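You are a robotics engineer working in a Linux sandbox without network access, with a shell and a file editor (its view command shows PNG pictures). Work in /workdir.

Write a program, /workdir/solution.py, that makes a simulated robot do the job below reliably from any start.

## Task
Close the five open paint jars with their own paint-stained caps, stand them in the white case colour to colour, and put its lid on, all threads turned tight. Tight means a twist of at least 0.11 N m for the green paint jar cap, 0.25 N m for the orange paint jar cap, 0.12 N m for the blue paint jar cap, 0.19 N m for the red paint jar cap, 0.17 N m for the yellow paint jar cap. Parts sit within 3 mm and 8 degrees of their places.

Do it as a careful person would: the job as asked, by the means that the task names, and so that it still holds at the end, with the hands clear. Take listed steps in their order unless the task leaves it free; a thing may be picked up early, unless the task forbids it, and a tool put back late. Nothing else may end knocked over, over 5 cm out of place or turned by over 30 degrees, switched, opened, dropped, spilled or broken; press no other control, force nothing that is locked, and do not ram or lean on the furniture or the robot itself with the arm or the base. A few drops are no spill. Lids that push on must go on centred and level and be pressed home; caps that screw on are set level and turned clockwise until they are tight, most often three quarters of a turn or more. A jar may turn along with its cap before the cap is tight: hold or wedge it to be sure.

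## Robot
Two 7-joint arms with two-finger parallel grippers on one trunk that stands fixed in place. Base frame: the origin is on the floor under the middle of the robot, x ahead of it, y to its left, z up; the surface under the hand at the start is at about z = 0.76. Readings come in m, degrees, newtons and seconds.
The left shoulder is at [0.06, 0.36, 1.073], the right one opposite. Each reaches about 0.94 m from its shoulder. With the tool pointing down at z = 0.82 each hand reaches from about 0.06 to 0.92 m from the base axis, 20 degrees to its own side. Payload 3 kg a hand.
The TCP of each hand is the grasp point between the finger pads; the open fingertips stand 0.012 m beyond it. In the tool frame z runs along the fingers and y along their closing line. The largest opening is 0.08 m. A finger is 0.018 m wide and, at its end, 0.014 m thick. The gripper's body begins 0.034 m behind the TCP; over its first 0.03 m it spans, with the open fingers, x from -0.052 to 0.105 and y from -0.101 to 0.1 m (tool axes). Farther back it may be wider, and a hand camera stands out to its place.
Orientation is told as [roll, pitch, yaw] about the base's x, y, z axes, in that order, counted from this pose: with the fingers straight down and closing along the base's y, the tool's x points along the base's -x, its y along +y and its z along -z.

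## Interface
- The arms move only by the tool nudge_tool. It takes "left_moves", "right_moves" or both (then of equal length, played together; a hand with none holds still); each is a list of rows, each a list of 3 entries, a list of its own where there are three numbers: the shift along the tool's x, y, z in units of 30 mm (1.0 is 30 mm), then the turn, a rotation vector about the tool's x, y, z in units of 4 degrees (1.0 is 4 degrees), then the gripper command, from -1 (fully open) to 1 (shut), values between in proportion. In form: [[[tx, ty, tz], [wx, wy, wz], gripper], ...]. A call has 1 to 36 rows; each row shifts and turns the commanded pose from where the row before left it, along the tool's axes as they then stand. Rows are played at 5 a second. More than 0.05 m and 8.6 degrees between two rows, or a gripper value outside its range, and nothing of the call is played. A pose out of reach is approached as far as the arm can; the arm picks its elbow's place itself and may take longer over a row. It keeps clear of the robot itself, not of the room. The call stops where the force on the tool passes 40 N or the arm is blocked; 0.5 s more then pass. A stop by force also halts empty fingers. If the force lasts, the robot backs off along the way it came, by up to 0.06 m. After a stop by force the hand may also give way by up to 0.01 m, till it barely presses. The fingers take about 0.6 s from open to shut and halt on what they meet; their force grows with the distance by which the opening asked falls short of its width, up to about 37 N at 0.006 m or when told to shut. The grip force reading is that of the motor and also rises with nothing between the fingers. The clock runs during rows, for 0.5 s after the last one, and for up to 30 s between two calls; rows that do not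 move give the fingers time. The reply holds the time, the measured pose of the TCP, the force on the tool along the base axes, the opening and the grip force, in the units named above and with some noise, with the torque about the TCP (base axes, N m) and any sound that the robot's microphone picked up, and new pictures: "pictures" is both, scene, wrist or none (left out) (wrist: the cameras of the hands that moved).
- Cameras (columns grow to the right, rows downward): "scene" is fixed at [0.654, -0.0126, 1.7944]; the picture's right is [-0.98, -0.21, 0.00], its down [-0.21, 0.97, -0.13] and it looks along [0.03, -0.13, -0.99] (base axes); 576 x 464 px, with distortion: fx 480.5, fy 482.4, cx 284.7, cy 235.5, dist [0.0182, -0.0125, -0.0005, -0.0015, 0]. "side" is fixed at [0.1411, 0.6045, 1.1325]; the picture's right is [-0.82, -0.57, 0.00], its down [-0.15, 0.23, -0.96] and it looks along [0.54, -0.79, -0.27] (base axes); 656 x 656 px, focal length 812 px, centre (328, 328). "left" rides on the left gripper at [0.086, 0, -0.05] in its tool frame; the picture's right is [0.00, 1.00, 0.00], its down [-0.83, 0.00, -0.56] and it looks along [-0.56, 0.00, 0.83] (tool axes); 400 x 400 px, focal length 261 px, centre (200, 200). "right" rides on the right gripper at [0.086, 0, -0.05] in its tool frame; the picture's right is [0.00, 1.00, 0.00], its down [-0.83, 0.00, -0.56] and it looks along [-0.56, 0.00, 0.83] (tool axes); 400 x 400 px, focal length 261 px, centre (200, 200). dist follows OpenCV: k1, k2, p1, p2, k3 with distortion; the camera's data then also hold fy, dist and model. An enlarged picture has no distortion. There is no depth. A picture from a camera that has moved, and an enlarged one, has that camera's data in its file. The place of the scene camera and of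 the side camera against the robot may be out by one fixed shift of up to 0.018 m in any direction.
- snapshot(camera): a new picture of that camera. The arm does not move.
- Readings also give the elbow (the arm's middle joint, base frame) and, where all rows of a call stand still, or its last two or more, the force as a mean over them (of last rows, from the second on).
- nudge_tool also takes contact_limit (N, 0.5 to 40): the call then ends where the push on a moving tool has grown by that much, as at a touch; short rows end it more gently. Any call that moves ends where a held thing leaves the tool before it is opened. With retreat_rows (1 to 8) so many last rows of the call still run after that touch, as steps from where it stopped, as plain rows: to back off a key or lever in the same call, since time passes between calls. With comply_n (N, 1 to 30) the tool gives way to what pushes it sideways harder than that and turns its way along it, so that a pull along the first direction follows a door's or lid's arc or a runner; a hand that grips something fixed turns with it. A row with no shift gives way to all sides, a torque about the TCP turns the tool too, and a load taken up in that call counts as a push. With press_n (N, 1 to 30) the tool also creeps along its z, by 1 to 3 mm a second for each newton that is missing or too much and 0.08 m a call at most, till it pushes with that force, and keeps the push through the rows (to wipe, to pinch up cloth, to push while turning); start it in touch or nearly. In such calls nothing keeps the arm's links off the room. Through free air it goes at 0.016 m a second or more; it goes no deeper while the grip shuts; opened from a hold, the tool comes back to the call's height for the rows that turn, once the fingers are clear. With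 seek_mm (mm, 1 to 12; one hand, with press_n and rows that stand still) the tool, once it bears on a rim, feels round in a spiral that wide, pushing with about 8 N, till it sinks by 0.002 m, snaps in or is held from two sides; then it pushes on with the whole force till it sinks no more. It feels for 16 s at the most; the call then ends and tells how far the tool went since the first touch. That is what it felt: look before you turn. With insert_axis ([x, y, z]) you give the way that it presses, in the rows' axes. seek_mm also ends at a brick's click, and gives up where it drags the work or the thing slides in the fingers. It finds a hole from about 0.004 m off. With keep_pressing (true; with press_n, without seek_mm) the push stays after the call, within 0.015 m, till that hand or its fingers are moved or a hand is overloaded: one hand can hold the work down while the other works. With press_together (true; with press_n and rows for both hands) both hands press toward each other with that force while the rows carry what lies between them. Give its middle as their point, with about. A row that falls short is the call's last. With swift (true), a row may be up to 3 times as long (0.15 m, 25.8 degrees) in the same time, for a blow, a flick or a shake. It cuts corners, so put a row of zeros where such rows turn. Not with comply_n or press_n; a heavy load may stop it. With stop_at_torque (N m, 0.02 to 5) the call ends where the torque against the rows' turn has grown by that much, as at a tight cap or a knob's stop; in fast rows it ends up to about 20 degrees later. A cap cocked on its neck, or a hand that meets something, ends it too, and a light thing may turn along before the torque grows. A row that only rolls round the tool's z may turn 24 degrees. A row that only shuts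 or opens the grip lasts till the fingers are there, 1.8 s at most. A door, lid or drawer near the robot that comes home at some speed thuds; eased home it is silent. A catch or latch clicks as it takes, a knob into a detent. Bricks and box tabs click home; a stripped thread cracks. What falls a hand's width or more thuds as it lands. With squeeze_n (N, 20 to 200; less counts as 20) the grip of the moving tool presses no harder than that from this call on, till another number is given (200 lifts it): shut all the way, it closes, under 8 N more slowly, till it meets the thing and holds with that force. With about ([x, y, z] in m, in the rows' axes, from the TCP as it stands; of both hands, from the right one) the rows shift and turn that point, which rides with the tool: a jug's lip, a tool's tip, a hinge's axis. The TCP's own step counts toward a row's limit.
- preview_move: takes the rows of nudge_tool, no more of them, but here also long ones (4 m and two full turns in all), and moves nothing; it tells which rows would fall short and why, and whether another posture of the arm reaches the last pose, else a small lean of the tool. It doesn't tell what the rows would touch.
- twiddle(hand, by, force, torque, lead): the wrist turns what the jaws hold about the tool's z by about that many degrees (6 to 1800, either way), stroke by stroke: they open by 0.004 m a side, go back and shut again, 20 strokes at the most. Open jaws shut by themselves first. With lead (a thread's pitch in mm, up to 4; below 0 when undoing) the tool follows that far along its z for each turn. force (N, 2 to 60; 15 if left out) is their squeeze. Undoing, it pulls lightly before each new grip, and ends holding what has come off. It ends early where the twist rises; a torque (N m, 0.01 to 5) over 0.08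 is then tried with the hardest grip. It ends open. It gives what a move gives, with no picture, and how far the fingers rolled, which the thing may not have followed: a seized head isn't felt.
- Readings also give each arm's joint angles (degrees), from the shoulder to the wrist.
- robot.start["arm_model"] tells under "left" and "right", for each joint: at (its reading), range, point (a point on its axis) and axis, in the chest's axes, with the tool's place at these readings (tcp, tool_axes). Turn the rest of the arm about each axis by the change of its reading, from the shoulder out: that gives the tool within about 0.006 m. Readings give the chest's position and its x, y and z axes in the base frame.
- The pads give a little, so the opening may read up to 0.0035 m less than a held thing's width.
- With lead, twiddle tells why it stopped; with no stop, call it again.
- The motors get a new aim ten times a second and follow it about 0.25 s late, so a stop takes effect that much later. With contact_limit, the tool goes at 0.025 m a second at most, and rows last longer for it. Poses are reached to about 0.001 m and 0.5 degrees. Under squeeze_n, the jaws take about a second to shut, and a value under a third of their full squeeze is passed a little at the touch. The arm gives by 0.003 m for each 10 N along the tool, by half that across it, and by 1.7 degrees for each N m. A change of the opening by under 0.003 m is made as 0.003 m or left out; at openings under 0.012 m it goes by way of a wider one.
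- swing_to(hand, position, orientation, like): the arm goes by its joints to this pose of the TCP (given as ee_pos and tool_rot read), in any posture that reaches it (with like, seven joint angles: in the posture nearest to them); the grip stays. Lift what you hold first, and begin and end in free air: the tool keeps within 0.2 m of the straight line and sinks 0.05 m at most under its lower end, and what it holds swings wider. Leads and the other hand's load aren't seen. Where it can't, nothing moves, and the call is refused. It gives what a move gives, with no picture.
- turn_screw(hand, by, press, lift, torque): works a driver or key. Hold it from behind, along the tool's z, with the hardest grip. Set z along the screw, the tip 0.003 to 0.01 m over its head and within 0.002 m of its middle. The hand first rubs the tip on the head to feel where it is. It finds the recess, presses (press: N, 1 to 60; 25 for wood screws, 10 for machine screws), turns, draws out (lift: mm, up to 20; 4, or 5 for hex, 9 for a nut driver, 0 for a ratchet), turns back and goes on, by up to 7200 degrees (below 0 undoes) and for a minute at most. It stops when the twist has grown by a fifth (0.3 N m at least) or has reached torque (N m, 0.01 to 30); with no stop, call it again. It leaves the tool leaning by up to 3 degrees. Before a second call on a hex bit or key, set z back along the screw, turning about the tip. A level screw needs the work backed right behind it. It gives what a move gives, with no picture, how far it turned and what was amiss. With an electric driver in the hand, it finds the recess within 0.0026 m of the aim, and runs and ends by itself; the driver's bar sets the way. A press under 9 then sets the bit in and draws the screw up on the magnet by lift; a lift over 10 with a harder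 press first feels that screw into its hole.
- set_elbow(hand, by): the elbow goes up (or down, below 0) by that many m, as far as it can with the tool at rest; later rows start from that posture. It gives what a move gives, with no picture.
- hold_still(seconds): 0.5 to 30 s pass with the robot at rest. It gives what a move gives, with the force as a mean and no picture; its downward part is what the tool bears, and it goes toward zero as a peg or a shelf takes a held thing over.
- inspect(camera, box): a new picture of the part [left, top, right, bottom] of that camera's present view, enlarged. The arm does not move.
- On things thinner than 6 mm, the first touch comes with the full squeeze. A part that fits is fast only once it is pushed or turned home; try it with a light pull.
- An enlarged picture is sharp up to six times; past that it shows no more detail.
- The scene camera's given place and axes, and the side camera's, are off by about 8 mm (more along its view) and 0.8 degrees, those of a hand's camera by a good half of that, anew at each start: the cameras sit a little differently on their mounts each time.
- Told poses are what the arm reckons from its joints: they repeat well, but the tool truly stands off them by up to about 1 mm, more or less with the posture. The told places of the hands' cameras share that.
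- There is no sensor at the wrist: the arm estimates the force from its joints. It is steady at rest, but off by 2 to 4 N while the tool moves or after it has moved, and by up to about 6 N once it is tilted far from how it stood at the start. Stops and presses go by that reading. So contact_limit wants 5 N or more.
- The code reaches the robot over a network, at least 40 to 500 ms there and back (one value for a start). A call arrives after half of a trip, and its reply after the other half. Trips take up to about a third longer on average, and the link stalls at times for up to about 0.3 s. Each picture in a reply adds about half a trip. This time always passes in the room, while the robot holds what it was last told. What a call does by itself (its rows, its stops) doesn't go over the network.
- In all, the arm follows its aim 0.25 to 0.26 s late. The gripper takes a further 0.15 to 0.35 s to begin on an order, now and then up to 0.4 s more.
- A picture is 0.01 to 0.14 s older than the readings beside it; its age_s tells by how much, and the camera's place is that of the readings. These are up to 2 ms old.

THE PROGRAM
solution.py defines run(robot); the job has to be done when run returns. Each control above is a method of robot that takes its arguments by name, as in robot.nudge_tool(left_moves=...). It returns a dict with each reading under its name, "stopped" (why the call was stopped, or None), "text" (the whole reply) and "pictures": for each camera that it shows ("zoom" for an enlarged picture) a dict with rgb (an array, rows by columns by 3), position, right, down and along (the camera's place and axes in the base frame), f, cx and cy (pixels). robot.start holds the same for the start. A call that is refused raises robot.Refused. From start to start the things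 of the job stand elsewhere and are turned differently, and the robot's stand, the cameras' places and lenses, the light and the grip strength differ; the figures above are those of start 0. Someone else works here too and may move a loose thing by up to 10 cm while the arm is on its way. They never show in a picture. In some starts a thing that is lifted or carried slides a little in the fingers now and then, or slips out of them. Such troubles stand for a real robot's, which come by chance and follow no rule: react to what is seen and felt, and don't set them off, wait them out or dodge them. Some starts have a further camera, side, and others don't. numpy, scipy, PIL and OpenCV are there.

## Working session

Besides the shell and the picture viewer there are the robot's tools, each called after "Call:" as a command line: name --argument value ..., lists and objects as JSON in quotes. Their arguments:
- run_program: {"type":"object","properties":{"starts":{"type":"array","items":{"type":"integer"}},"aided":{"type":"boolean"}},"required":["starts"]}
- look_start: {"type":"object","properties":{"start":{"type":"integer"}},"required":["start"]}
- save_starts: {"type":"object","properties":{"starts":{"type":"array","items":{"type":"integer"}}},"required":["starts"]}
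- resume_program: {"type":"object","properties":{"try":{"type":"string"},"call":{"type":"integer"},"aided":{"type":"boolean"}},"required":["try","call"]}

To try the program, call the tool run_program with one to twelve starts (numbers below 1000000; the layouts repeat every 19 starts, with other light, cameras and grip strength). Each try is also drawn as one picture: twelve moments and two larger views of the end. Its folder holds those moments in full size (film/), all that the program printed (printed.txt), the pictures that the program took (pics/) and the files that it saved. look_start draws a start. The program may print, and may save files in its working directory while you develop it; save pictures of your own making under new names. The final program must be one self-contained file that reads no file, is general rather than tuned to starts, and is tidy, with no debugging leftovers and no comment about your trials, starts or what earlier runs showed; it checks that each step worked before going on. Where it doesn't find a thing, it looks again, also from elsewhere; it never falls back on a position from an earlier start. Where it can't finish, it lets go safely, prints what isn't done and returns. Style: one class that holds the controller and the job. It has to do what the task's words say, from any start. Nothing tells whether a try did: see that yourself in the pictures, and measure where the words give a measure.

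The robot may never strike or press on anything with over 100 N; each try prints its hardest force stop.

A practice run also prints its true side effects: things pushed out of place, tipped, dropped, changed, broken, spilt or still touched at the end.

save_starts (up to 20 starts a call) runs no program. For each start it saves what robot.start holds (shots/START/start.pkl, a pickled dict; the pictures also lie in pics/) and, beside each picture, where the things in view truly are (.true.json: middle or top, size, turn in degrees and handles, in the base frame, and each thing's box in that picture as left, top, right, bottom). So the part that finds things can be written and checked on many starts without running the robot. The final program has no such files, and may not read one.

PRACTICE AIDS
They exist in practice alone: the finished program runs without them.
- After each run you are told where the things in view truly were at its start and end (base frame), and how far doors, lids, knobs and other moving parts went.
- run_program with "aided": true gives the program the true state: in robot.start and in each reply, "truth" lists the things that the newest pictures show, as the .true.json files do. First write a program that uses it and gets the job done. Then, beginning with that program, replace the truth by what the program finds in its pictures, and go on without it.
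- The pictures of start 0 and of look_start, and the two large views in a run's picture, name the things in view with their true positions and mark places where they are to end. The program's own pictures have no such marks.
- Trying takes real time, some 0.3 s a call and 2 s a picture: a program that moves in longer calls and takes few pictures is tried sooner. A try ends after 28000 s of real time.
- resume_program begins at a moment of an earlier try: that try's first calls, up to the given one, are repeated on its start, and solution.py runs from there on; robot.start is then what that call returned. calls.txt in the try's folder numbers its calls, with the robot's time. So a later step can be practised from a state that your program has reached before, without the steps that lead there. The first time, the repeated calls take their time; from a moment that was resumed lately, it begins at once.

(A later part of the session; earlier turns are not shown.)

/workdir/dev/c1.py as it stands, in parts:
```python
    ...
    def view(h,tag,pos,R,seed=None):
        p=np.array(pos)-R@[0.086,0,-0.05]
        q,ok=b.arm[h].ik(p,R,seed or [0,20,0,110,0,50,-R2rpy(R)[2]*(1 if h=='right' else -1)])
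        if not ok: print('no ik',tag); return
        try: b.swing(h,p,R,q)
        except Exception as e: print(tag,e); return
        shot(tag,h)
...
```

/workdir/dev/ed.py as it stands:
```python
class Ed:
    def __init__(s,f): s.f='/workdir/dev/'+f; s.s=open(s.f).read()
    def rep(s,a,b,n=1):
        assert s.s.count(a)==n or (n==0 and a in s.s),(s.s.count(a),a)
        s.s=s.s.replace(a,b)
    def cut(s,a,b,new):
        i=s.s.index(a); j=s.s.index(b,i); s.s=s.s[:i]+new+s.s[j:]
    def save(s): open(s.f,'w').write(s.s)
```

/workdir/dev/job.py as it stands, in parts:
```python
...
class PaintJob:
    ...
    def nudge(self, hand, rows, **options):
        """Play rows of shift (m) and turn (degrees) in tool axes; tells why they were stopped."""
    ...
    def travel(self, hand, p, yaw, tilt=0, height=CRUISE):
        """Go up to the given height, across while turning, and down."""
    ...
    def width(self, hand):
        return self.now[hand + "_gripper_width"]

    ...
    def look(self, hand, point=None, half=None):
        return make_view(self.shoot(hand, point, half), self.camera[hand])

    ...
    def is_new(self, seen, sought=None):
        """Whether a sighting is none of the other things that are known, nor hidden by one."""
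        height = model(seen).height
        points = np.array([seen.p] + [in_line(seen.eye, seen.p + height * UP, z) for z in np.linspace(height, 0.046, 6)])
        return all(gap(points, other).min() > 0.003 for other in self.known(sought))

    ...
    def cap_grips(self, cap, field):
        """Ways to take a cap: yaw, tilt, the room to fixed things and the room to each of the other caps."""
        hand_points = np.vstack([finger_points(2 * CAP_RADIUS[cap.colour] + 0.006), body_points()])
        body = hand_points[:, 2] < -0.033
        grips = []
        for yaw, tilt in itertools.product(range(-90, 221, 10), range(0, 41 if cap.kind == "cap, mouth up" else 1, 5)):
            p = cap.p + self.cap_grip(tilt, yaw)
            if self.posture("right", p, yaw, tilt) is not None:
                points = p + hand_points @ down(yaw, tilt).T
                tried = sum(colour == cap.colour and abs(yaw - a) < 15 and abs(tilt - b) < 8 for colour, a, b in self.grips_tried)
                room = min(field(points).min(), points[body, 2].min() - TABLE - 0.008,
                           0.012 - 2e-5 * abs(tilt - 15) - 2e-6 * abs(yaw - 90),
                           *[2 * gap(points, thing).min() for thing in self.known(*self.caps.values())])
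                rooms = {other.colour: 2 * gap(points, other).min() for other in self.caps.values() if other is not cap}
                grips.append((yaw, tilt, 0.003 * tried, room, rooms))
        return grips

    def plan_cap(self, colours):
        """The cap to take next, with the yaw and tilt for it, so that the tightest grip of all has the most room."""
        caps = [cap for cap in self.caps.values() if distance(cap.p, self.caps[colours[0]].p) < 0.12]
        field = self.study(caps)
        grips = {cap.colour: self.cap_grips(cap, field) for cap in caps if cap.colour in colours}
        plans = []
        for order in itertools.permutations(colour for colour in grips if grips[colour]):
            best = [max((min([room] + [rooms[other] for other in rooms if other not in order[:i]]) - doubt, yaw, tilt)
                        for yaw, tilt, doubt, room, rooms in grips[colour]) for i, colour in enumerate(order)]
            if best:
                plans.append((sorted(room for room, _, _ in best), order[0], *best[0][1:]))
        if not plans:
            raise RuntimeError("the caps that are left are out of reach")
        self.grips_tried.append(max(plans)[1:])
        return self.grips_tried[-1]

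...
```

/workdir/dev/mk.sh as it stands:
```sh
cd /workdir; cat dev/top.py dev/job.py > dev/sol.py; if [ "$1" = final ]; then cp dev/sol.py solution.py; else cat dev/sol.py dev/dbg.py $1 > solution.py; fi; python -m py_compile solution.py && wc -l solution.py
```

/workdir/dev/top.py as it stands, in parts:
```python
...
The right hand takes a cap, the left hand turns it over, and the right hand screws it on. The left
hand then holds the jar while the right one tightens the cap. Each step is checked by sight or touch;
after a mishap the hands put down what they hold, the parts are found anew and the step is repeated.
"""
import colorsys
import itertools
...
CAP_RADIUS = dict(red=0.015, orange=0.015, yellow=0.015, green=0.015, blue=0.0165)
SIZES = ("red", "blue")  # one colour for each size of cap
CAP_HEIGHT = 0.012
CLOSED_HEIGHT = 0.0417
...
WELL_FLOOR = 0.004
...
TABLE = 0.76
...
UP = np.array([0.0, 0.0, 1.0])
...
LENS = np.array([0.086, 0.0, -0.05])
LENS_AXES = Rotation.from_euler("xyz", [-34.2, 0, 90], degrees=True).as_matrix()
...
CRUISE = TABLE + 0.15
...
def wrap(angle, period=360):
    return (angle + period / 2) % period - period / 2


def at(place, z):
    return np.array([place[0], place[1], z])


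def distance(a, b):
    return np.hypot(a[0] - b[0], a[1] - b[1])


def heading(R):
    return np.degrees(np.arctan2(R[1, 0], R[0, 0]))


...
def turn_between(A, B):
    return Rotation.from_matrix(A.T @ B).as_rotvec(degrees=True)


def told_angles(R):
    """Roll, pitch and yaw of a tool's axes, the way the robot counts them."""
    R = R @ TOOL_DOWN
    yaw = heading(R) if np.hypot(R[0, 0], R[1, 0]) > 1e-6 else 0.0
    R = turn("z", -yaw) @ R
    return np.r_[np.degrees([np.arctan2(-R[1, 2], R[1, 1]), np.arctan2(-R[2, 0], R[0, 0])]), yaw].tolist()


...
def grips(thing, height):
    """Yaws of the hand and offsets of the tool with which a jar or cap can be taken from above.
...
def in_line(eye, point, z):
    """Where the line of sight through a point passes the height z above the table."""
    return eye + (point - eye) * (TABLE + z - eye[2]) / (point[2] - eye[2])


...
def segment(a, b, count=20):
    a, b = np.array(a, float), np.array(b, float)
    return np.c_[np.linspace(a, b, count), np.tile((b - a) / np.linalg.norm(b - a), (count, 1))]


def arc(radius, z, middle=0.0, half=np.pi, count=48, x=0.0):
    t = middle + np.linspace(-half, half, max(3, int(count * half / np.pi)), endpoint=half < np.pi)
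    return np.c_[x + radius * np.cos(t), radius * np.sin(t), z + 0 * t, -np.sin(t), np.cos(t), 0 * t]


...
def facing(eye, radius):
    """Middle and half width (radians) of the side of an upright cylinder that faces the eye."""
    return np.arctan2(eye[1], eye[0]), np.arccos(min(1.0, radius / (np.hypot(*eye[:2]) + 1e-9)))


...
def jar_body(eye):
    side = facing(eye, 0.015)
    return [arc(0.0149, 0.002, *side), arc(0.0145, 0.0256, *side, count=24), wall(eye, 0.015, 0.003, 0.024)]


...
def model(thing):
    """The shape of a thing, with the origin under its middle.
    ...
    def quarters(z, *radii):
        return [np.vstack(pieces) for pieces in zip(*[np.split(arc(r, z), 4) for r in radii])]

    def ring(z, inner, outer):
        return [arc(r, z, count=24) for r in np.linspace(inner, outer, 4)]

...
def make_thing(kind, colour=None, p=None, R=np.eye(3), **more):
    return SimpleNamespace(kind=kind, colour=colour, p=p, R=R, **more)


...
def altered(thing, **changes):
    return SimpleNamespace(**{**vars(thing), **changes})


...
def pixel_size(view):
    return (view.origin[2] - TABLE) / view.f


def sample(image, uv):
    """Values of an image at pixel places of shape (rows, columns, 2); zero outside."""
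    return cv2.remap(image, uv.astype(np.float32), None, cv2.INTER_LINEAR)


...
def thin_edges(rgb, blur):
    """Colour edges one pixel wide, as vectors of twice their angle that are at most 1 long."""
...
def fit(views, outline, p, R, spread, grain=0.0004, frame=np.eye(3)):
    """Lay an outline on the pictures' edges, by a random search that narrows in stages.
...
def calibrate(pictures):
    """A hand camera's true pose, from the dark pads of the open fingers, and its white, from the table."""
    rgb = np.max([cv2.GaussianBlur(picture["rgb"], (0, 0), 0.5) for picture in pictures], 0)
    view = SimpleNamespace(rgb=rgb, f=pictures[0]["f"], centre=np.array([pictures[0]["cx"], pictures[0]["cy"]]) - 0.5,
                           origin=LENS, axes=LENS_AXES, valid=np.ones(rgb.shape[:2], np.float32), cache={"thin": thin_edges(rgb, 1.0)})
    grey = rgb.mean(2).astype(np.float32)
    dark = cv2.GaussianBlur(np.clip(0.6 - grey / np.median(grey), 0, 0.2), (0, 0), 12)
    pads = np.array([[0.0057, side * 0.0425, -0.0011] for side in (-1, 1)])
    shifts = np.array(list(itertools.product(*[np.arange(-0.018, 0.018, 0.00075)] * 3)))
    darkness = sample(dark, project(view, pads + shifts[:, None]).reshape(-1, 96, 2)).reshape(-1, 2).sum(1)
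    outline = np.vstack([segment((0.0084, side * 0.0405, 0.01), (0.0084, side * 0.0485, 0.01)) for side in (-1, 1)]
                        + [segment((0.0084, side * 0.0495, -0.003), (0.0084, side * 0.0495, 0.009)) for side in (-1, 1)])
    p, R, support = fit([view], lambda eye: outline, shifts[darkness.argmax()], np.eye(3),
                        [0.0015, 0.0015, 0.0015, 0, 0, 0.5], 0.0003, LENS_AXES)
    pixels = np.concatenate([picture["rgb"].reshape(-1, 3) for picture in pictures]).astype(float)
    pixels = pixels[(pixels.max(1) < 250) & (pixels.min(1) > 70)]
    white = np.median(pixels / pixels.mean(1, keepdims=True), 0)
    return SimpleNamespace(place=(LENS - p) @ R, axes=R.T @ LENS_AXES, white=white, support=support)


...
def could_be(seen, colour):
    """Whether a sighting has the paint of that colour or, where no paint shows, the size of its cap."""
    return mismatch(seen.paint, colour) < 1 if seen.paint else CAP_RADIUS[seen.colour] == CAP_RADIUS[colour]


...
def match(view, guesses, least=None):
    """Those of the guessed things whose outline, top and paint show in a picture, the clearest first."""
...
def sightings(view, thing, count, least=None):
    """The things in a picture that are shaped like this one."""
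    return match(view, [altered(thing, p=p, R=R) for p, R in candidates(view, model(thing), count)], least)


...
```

```bash
cd /workdir && cp dev/top.py dev/top_034.bak && cp dev/job.py dev/job_034.bak && awk 'length>120 {print FILENAME":"FNR": "length": "$0}' dev/top.py dev/job.py; python - <<'E'
import ast,re,collections
s=open('/workdir/dev/top.py').read()+open('/workdir/dev/job.py').read()
t=ast.parse(s)
names=[n.name for n in ast.walk(t) if isinstance(n,(ast.FunctionDef,ast.ClassDef))]+[x.id for n in t.body if isinstance(n,ast.Assign) for tt in n.targets for x in ast.walk(tt) if isinstance(x,ast.Name)]
for n in names:
    c=len(re.findall(r'\b'+n+r'\b',s))
    if c<2: print('unused',n)
top={n.name for n in t.body if isinstance(n,ast.FunctionDef)}
for f in ast.walk(t):
    if isinstance(f,ast.FunctionDef):
        st={x.id for x in ast.walk(f) if isinstance(x,ast.Name) and isinstance(x.ctx,ast.Store)}|{a.arg for a in f.args.args}
        ld={x.id for x in ast.walk(f) if isinstance(x,ast.Name) and isinstance(x.ctx,ast.Load)}
        if st&top: print('shadow',f.name,st&top)
        if st-ld-{'_','self'}: print('unread',f.name,st-ld-{'_','self'})
E
```

```text
dev/top.py:114: 127:         jars = [make_thing("closed jar", colour, thing.p + thing.R @ [x, 0, WELL_FLOOR]) for x, colour in thing.filled.items()]
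dev/top.py:230: 124:         shape.update(height=CAP_HEIGHT, parts=quarters(CAP_HEIGHT, r - 0.0004, r - 0.0016), paint=ring(0.003, 0.001, 0.005),
dev/top.py:237: 122:                      plain=False, least=0.42, sides=lambda eye: jar_body(eye) + [arc(0.0121, 0.034, *facing(eye, 0.012))])
dev/top.py:245: 122:         shape.update(height=0.031, radius=0.015, core=(CLOSED_HEIGHT / 2 - 0.015, 0), yaws=np.arange(0, 360, 6), parts=[],
dev/top.py:256: 127:             tops = {x: arc(CAP_RADIUS[colour] - 0.0008, WELL_FLOOR + CLOSED_HEIGHT, x=x) for x, colour in thing.filled.items()}
dev/top.py:362: 125:         return lambda moves: sum(np.einsum("knc,nc->k", sample(field, uv + (moves @ slope).reshape(len(moves), -1, 2)), want)
dev/top.py:387: 135:                            origin=LENS, axes=LENS_AXES, valid=np.ones(rgb.shape[:2], np.float32), cache={"thin": thin_edges(rgb, 1.0)})
dev/top.py:394: 121:                         + [segment((0.0084, side * 0.0495, -0.003), (0.0084, side * 0.0495, 0.009)) for side in (-1, 1)])
dev/top.py:427: 123:     peaks = np.argwhere((score == ndimage.maximum_filter(score, 15, mode=("wrap", "reflect", "reflect"))) & (score > 0.18))
dev/top.py:467: 121:         p, R, support = fit([view], shape.outline, thing.p, thing.R, [0.002, 0.002, 0, 0, 0, np.ptp(shape.yaws[:2]) / 2],
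dev/top.py:484: 133:     things = [make_thing("open jar")] + [make_thing(kind, size) for kind in ("cap, mouth up", "cap", "closed jar") for size in SIZES]
dev/top.py:485: 125:     return match(view, [altered(thing, p=at(in_line(view.origin, top, model(thing).height), TABLE)) for thing in things])[:1]
dev/job.py:80: 121:         return rough + wrap(np.degrees(np.arctan2(-R[0, 1], R[1, 1])) - rough), np.degrees(np.arctan2(R[2, 0], -R[2, 2]))
dev/job.py:96: 123:         return self.nudge(hand, [((b - a) @ A, turn_between(A, B)) for (a, A), (b, B) in zip(poses, poses[1:])], **options)
dev/job.py:127: 127:         for corner in (np.r_[here[:2], max(here[2], height), here[3:]], np.r_[goal[:2], max(goal[2], height), goal[3:]], goal):
dev/job.py:128: 125:             count = int(np.ceil(max(np.linalg.norm((corner - here)[:3]) / 0.035, np.linalg.norm((corner - here)[3:]) / 7.3)))
dev/job.py:136: 124:             self.now = self.robot.swing_to(hand=hand, position=p.tolist(), orientation=told_angles(R), like=joints.tolist())
dev/job.py:187: 125:         rings = [(0.0011, angle) for angle in (0, 180, 120, 300, 60, 240)] + [(0.002, angle) for angle in range(30, 360, 60)]
dev/job.py:232: 139:         return self.robot.inspect(camera=hand, box=np.r_[middle - reach, middle + reach].tolist())["pictures"]["zoom"], p, self.width(hand)
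dev/job.py:261: 127:         squares = [(0.8, 0.22), (0.52, 0.22)] if hand == "left" else [(0.52, -0.34), (0.8, -0.34), (0.8, -0.06), (0.52, -0.06)]
dev/job.py:271: 121:         points = np.array([seen.p] + [in_line(seen.eye, seen.p + height * UP, z) for z in np.linspace(height, 0.046, 6)])
dev/job.py:277: 132:         hints = [seen for tile in tiles for thing in things for seen in sightings(tile, thing, 8, 0.4) if self.is_new(seen, sought)]
dev/job.py:359: 125:         found = [seen for seen in match(view, guesses) if could_be(seen, thing.colour) and distance(seen.p, thing.p) < 0.018]
dev/job.py:415: 124:         seen, thing.R, support = fit([self.look(hand)], model(thing).outline, p, R, [0.002, 0.002, 0, 0, 0, 0.7], 0.0007, R)
dev/job.py:448: 125:         for attitudes in ([(-60, 5), (-35, 0)], [(10, 10), (0, 0)], [(90, 0), (110, 15), (130, 20)], [(170, 10), (170, 30)]):
dev/job.py:478: 130:                 tried = sum(colour == cap.colour and abs(yaw - a) < 15 and abs(tilt - b) < 8 for colour, a, b in self.grips_tried)
dev/job.py:503: 122:         """The hand, the offset from the thing's foot and the yaw with which a jar or cap is best taken at that height."""
dev/job.py:535: 126:         self.travel(hand, p + 0.02 * UP, yaw, tilt, p[2] + 0.06 if p[0] < 0.7 and self.width(hand) < 0.048 else CRUISE + 0.02)
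dev/job.py:647: 125:         """Hold the jar in the left hand and turn its cap until the twist, felt as the give of the left wrist, stays high."""
dev/job.py:731: 121:         well, yaw = make_thing("well", jar.colour, case.p + self.wells[jar.colour] * case.R[:, 0]), heading(case.R) % 180
dev/job.py:823: 125:         p, R, support = fit(halves, model(self.lid).close_up, seat, case.R, [0.003, 0.003, 0.003, 0, 2, 1.5], 0.0005, case.R)
dev/job.py:923: 134:         print("Not done: " + "; ".join(undone) + "." if undone else "Done: the jars are closed tight, in the case and under the lid.")
unused __init__
shadow cap_grips {'grips'}
shadow plan_cap {'grips'}
```

```bash
cd /workdir/dev && cat > ed9.py <<'E'
from ed import Ed
e=Ed('top.py')
e.rep('''hand then holds the jar while the right one tightens the cap. Each step is checked by sight or touch;
after a mishap the hands put down what they hold, the parts are found anew and the step is repeated.
''','''hand then holds the jar while the right one tightens the cap. Each step is checked by sight or touch;
after a mishap the hands put down what they hold, the parts are found anew, a jar that lies on its
side or a lid that lies mouth up is righted, and the step is repeated.
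''')
e.rep('''        jars = [make_thing("closed jar", colour, thing.p + thing.R @ [x, 0, WELL_FLOOR]) for x, colour in thing.filled.items()]
''','''        jars = [make_thing("closed jar", colour, thing.p + thing.R @ [x, 0, WELL_FLOOR])
                for x, colour in thing.filled.items()]
''')
e.rep('''parts=quarters(CAP_HEIGHT, r - 0.0004, r - 0.0016), paint=ring(0.003, 0.001, 0.005),
                     plain=False, sides''','''parts=quarters(CAP_HEIGHT, r - 0.0004, r - 0.0016),
                     paint=ring(0.003, 0.001, 0.005), plain=False, sides''')
e.rep('''                     plain=False, least=0.42, sides=lambda eye: jar_body(eye) + [arc(0.0121, 0.034, *facing(eye, 0.012))])
''','''                     sides=lambda eye: jar_body(eye) + [arc(0.0121, 0.034, *facing(eye, 0.012))],
                     plain=False, least=0.42)
''')
e.rep('''yaws=np.arange(0, 360, 6), parts=[],
                     rough=rough,''','''yaws=np.arange(0, 360, 6),
                     parts=[], rough=rough,''')
e.rep('''            tops = {x: arc(CAP_RADIUS[colour] - 0.0008, WELL_FLOOR + CLOSED_HEIGHT, x=x) for x, colour in thing.filled.items()}
''','''            tops = {x: arc(CAP_RADIUS[colour] - 0.0008, WELL_FLOOR + CLOSED_HEIGHT, x=x)
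                    for x, colour in thing.filled.items()}
''')
e.rep('''        return lambda moves: sum(np.einsum("knc,nc->k", sample(field, uv + (moves @ slope).reshape(len(moves), -1, 2)), want)
                                 for field, uv, slope, want in terms) / count
''','''        return lambda moves: sum(
            np.einsum("knc,nc->k", sample(field, uv + (moves @ slope).reshape(len(moves), -1, 2)), want)
            for field, uv, slope, want in terms) / count
''')
e.rep('''origin=LENS, axes=LENS_AXES, valid=np.ones(rgb.shape[:2], np.float32), cache={"thin": thin_edges(rgb, 1.0)})
''','''origin=LENS, axes=LENS_AXES, valid=np.ones(rgb.shape[:2], np.float32),
                           cache={"thin": thin_edges(rgb, 1.0)})
''')
e.rep('''    outline = np.vstack([segment((0.0084, side * 0.0405, 0.01), (0.0084, side * 0.0485, 0.01)) for side in (-1, 1)]
                        + [segment((0.0084, side * 0.0495, -0.003), (0.0084, side * 0.0495, 0.009)) for side in (-1, 1)])
''','''    tips = [segment((0.0084, side * 0.0405, 0.01), (0.0084, side * 0.0485, 0.01)) for side in (-1, 1)]
    backs = [segment((0.0084, side * 0.0495, -0.003), (0.0084, side * 0.0495, 0.009)) for side in (-1, 1)]
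    outline = np.vstack(tips + backs)
''')
e.rep('''    peaks = np.argwhere((score == ndimage.maximum_filter(score, 15, mode=("wrap", "reflect", "reflect"))) & (score > 0.18))
''','''    highest = ndimage.maximum_filter(score, 15, mode=("wrap", "reflect", "reflect"))
    peaks = np.argwhere((score == highest) & (score > 0.18))
''')
e.rep('''        p, R, support = fit([view], shape.outline, thing.p, thing.R, [0.002, 0.002, 0, 0, 0, np.ptp(shape.yaws[:2]) / 2],
                            max(0.0004, 1.3 * pixel_size(view)))
''','''        spread = [0.002, 0.002, 0, 0, 0, np.ptp(shape.yaws[:2]) / 2]
        p, R, support = fit([view], shape.outline, thing.p, thing.R, spread, max(0.0004, 1.3 * pixel_size(view)))
''')
e.rep('''    things = [make_thing("open jar")] + [make_thing(kind, size) for kind in ("cap, mouth up", "cap", "closed jar") for size in SIZES]
    return match(view, [altered(thing, p=at(in_line(view.origin, top, model(thing).height), TABLE)) for thing in things])[:1]
''','''    things = [make_thing("open jar")]
    things += [make_thing(kind, size) for kind in ("cap, mouth up", "cap", "closed jar") for size in SIZES]
    guesses = [altered(thing, p=at(in_line(view.origin, top, model(thing).height), TABLE)) for thing in things]
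    return match(view, guesses)[:1]
''')
e.save()

e=Ed('job.py')
e.rep('''        return rough + wrap(np.degrees(np.arctan2(-R[0, 1], R[1, 1])) - rough), np.degrees(np.arctan2(R[2, 0], -R[2, 2]))
''','''        yaw, tilt = np.degrees([np.arctan2(-R[0, 1], R[1, 1]), np.arctan2(R[2, 0], -R[2, 2])])
        return rough + wrap(yaw - rough), tilt
''')
e.rep('''        return self.nudge(hand, [((b - a) @ A, turn_between(A, B)) for (a, A), (b, B) in zip(poses, poses[1:])], **options)
''','''        rows = [((b - a) @ A, turn_between(A, B)) for (a, A), (b, B) in zip(poses, poses[1:])]
        return self.nudge(hand, rows, **options)
''')
e.rep('''        for corner in (np.r_[here[:2], max(here[2], height), here[3:]], np.r_[goal[:2], max(goal[2], height), goal[3:]], goal):
            count = int(np.ceil(max(np.linalg.norm((corner - here)[:3]) / 0.035, np.linalg.norm((corner - here)[3:]) / 7.3)))
''','''        for corner in [np.r_[end[:2], max(end[2], height), end[3:]] for end in (here, goal)] + [goal]:
            leg = corner - here
            count = int(np.ceil(max(np.linalg.norm(leg[:3]) / 0.035, np.linalg.norm(leg[3:]) / 7.3)))
''')
e.rep('''position=p.tolist(), orientation=told_angles(R), like=joints.tolist())
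''','''position=p.tolist(), orientation=told_angles(R),
                                           like=joints.tolist())
''')
e.rep('''        rings = [(0.0011, angle) for angle in (0, 180, 120, 300, 60, 240)] + [(0.002, angle) for angle in range(30, 360, 60)]
''','''        rings = [(0.0011, angle) for angle in (0, 180, 120, 300, 60, 240)]
        rings += [(0.002, angle) for angle in range(30, 360, 60)]
''')
e.rep('''        return self.robot.inspect(camera=hand, box=np.r_[middle - reach, middle + reach].tolist())["pictures"]["zoom"], p, self.width(hand)
''','''        box = np.r_[middle - reach, middle + reach].tolist()
        return self.robot.inspect(camera=hand, box=box)["pictures"]["zoom"], p, self.width(hand)
''')
e.rep('''        squares = [(0.8, 0.22), (0.52, 0.22)] if hand == "left" else [(0.52, -0.34), (0.8, -0.34), (0.8, -0.06), (0.52, -0.06)]
        return [np.array([x + shift, y + shift, TABLE]) for x, y in squares]
''','''        squares = dict(left=[(0.8, 0.22), (0.52, 0.22)],
                       right=[(0.52, -0.34), (0.8, -0.34), (0.8, -0.06), (0.52, -0.06)])
        return [np.array([x + shift, y + shift, TABLE]) for x, y in squares[hand]]
''')
e.rep('''        points = np.array([seen.p] + [in_line(seen.eye, seen.p + height * UP, z) for z in np.linspace(height, 0.046, 6)])
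''','''        sight = [in_line(seen.eye, seen.p + height * UP, z) for z in np.linspace(height, 0.046, 6)]
        points = np.array([seen.p] + sight)
''')
e.rep('''        hints = [seen for tile in tiles for thing in things for seen in sightings(tile, thing, 8, 0.4) if self.is_new(seen, sought)]
''','''        hints = [seen for tile in tiles for thing in things
                 for seen in sightings(tile, thing, 8, 0.4) if self.is_new(seen, sought)]
''')
e.rep('''        found = [seen for seen in match(view, guesses) if could_be(seen, thing.colour) and distance(seen.p, thing.p) < 0.018]
''','''        found = [seen for seen in match(view, guesses)
                 if could_be(seen, thing.colour) and distance(seen.p, thing.p) < 0.018]
''')
e.rep('''        seen, thing.R, support = fit([self.look(hand)], model(thing).outline, p, R, [0.002, 0.002, 0, 0, 0, 0.7], 0.0007, R)
''','''        lengthwise = self.look(hand)
        seen, thing.R, support = fit([lengthwise], model(thing).outline, p, R, [0.002, 0.002, 0, 0, 0, 0.7], 0.0007, R)
''')
e.rep('''        for attitudes in ([(-60, 5), (-35, 0)], [(10, 10), (0, 0)], [(90, 0), (110, 15), (130, 20)], [(170, 10), (170, 30)]):
''','''        for attitudes in ([(-60, 5), (-35, 0)], [(10, 10), (0, 0)],
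                          [(90, 0), (110, 15), (130, 20)], [(170, 10), (170, 30)]):
''')
e.rep('''        """Ways to take a cap: yaw, tilt, the room to fixed things and the room to each of the other caps."""''',
'''        """Ways to take a cap: yaw, tilt, a penalty for earlier tries, room to fixed things and to each other cap."""''')
e.rep('''        grips = []
''','''        ways = []
''')
e.rep('''                tried = sum(colour == cap.colour and abs(yaw - a) < 15 and abs(tilt - b) < 8 for colour, a, b in self.grips_tried)
''','''                tried = sum(colour == cap.colour and abs(yaw - a) < 15 and abs(tilt - b) < 8
                            for colour, a, b in self.grips_tried)
''')
e.rep('''                grips.append((yaw, tilt, 0.003 * tried, room, rooms))
        return grips
''','''                ways.append((yaw, tilt, 0.003 * tried, room, rooms))
        return ways
''')
e.rep('''        grips = {cap.colour: self.cap_grips''','''        ways = {cap.colour: self.cap_grips''')
e.rep('''(colour for colour in grips if grips[colour])''','''(colour for colour in ways if ways[colour])''')
e.rep('''rooms in grips[colour])''','''rooms in ways[colour])''')
e.rep('''        """The hand, the offset from the thing's foot and the yaw with which a jar or cap is best taken at that height."""''',
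'''        """The hand, the offset from its foot and the yaw with which a jar or cap is best taken at that height."""''')
e.rep('''        self.travel(hand, p + 0.02 * UP, yaw, tilt, p[2] + 0.06 if p[0] < 0.7 and self.width(hand) < 0.048 else CRUISE + 0.02)
''','''        height = p[2] + 0.06 if p[0] < 0.7 and self.width(hand) < 0.048 else CRUISE + 0.02
        self.travel(hand, p + 0.02 * UP, yaw, tilt, height)
''')
e.rep('''        """Hold the jar in the left hand and turn its cap until the twist, felt as the give of the left wrist, stays high."""''',
'''        """Hold the jar in the left hand and turn its cap until the twist, felt as that wrist's give, stays high."""''')
e.rep('''        well, yaw = make_thing("well", jar.colour, case.p + self.wells[jar.colour] * case.R[:, 0]), heading(case.R) % 180
''','''        well = make_thing("well", jar.colour, case.p + self.wells[jar.colour] * case.R[:, 0])
        yaw = heading(case.R) % 180
''')
e.rep('''        p, R, support = fit(halves, model(self.lid).close_up, seat, case.R, [0.003, 0.003, 0.003, 0, 2, 1.5], 0.0005, case.R)
''','''        spread = [0.003, 0.003, 0.003, 0, 2, 1.5]
        p, R, support = fit(halves, model(self.lid).close_up, seat, case.R, spread, 0.0005, case.R)
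''')
e.rep('''        print("Not done: " + "; ".join(undone) + "." if undone else "Done: the jars are closed tight, in the case and under the lid.")
''','''        if undone:
            print("Not done: " + "; ".join(undone) + ".")
        else:
            print("Done: the jars are closed tight, in the case and under the lid.")
''')
e.save()
E
python ed9.py && cd .. && sh dev/mk.sh && awk 'length>120 {print FILENAME":"FNR": "length": "$0}' dev/top.py dev/job.py; ls; ls tries 2>/dev/null | tail -5; cat dev/summ.py
```

```text
1572 solution.py
__pycache__
dev
pics
runs
shots
solution.py
start0
import json,glob,pickle,numpy as np
for s in range(19):
    T={}
    for f in glob.glob(f'shots/{s}/pics/*.true.json'):
        for t in json.load(open(f))['things']: T[t['name']]=t
    d=pickle.load(open(f'shots/{s}/start.pkl','rb'))
    print('=== ',s,d['left_ee_pos'],d['right_ee_pos'],d['left_tool_rot'],d['right_tool_rot'],list(d['pictures']), d['pictures']['scene']['position'], d['pictures']['scene']['rgb'].shape, d['pictures']['scene']['f'],d['pictures']['left']['f'], d['chest position'])
    for n in sorted(T):
        t=T[n]
        if 'paint' in n: print('  ',n.ljust(22),t['centre'],t.get('size'),t.get('yaw'),t.get('tilt'),t.get('foot_top_z'))
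    print('   others:',[(n,T[n]['centre']) for n in T if 'paint' not in n])
```

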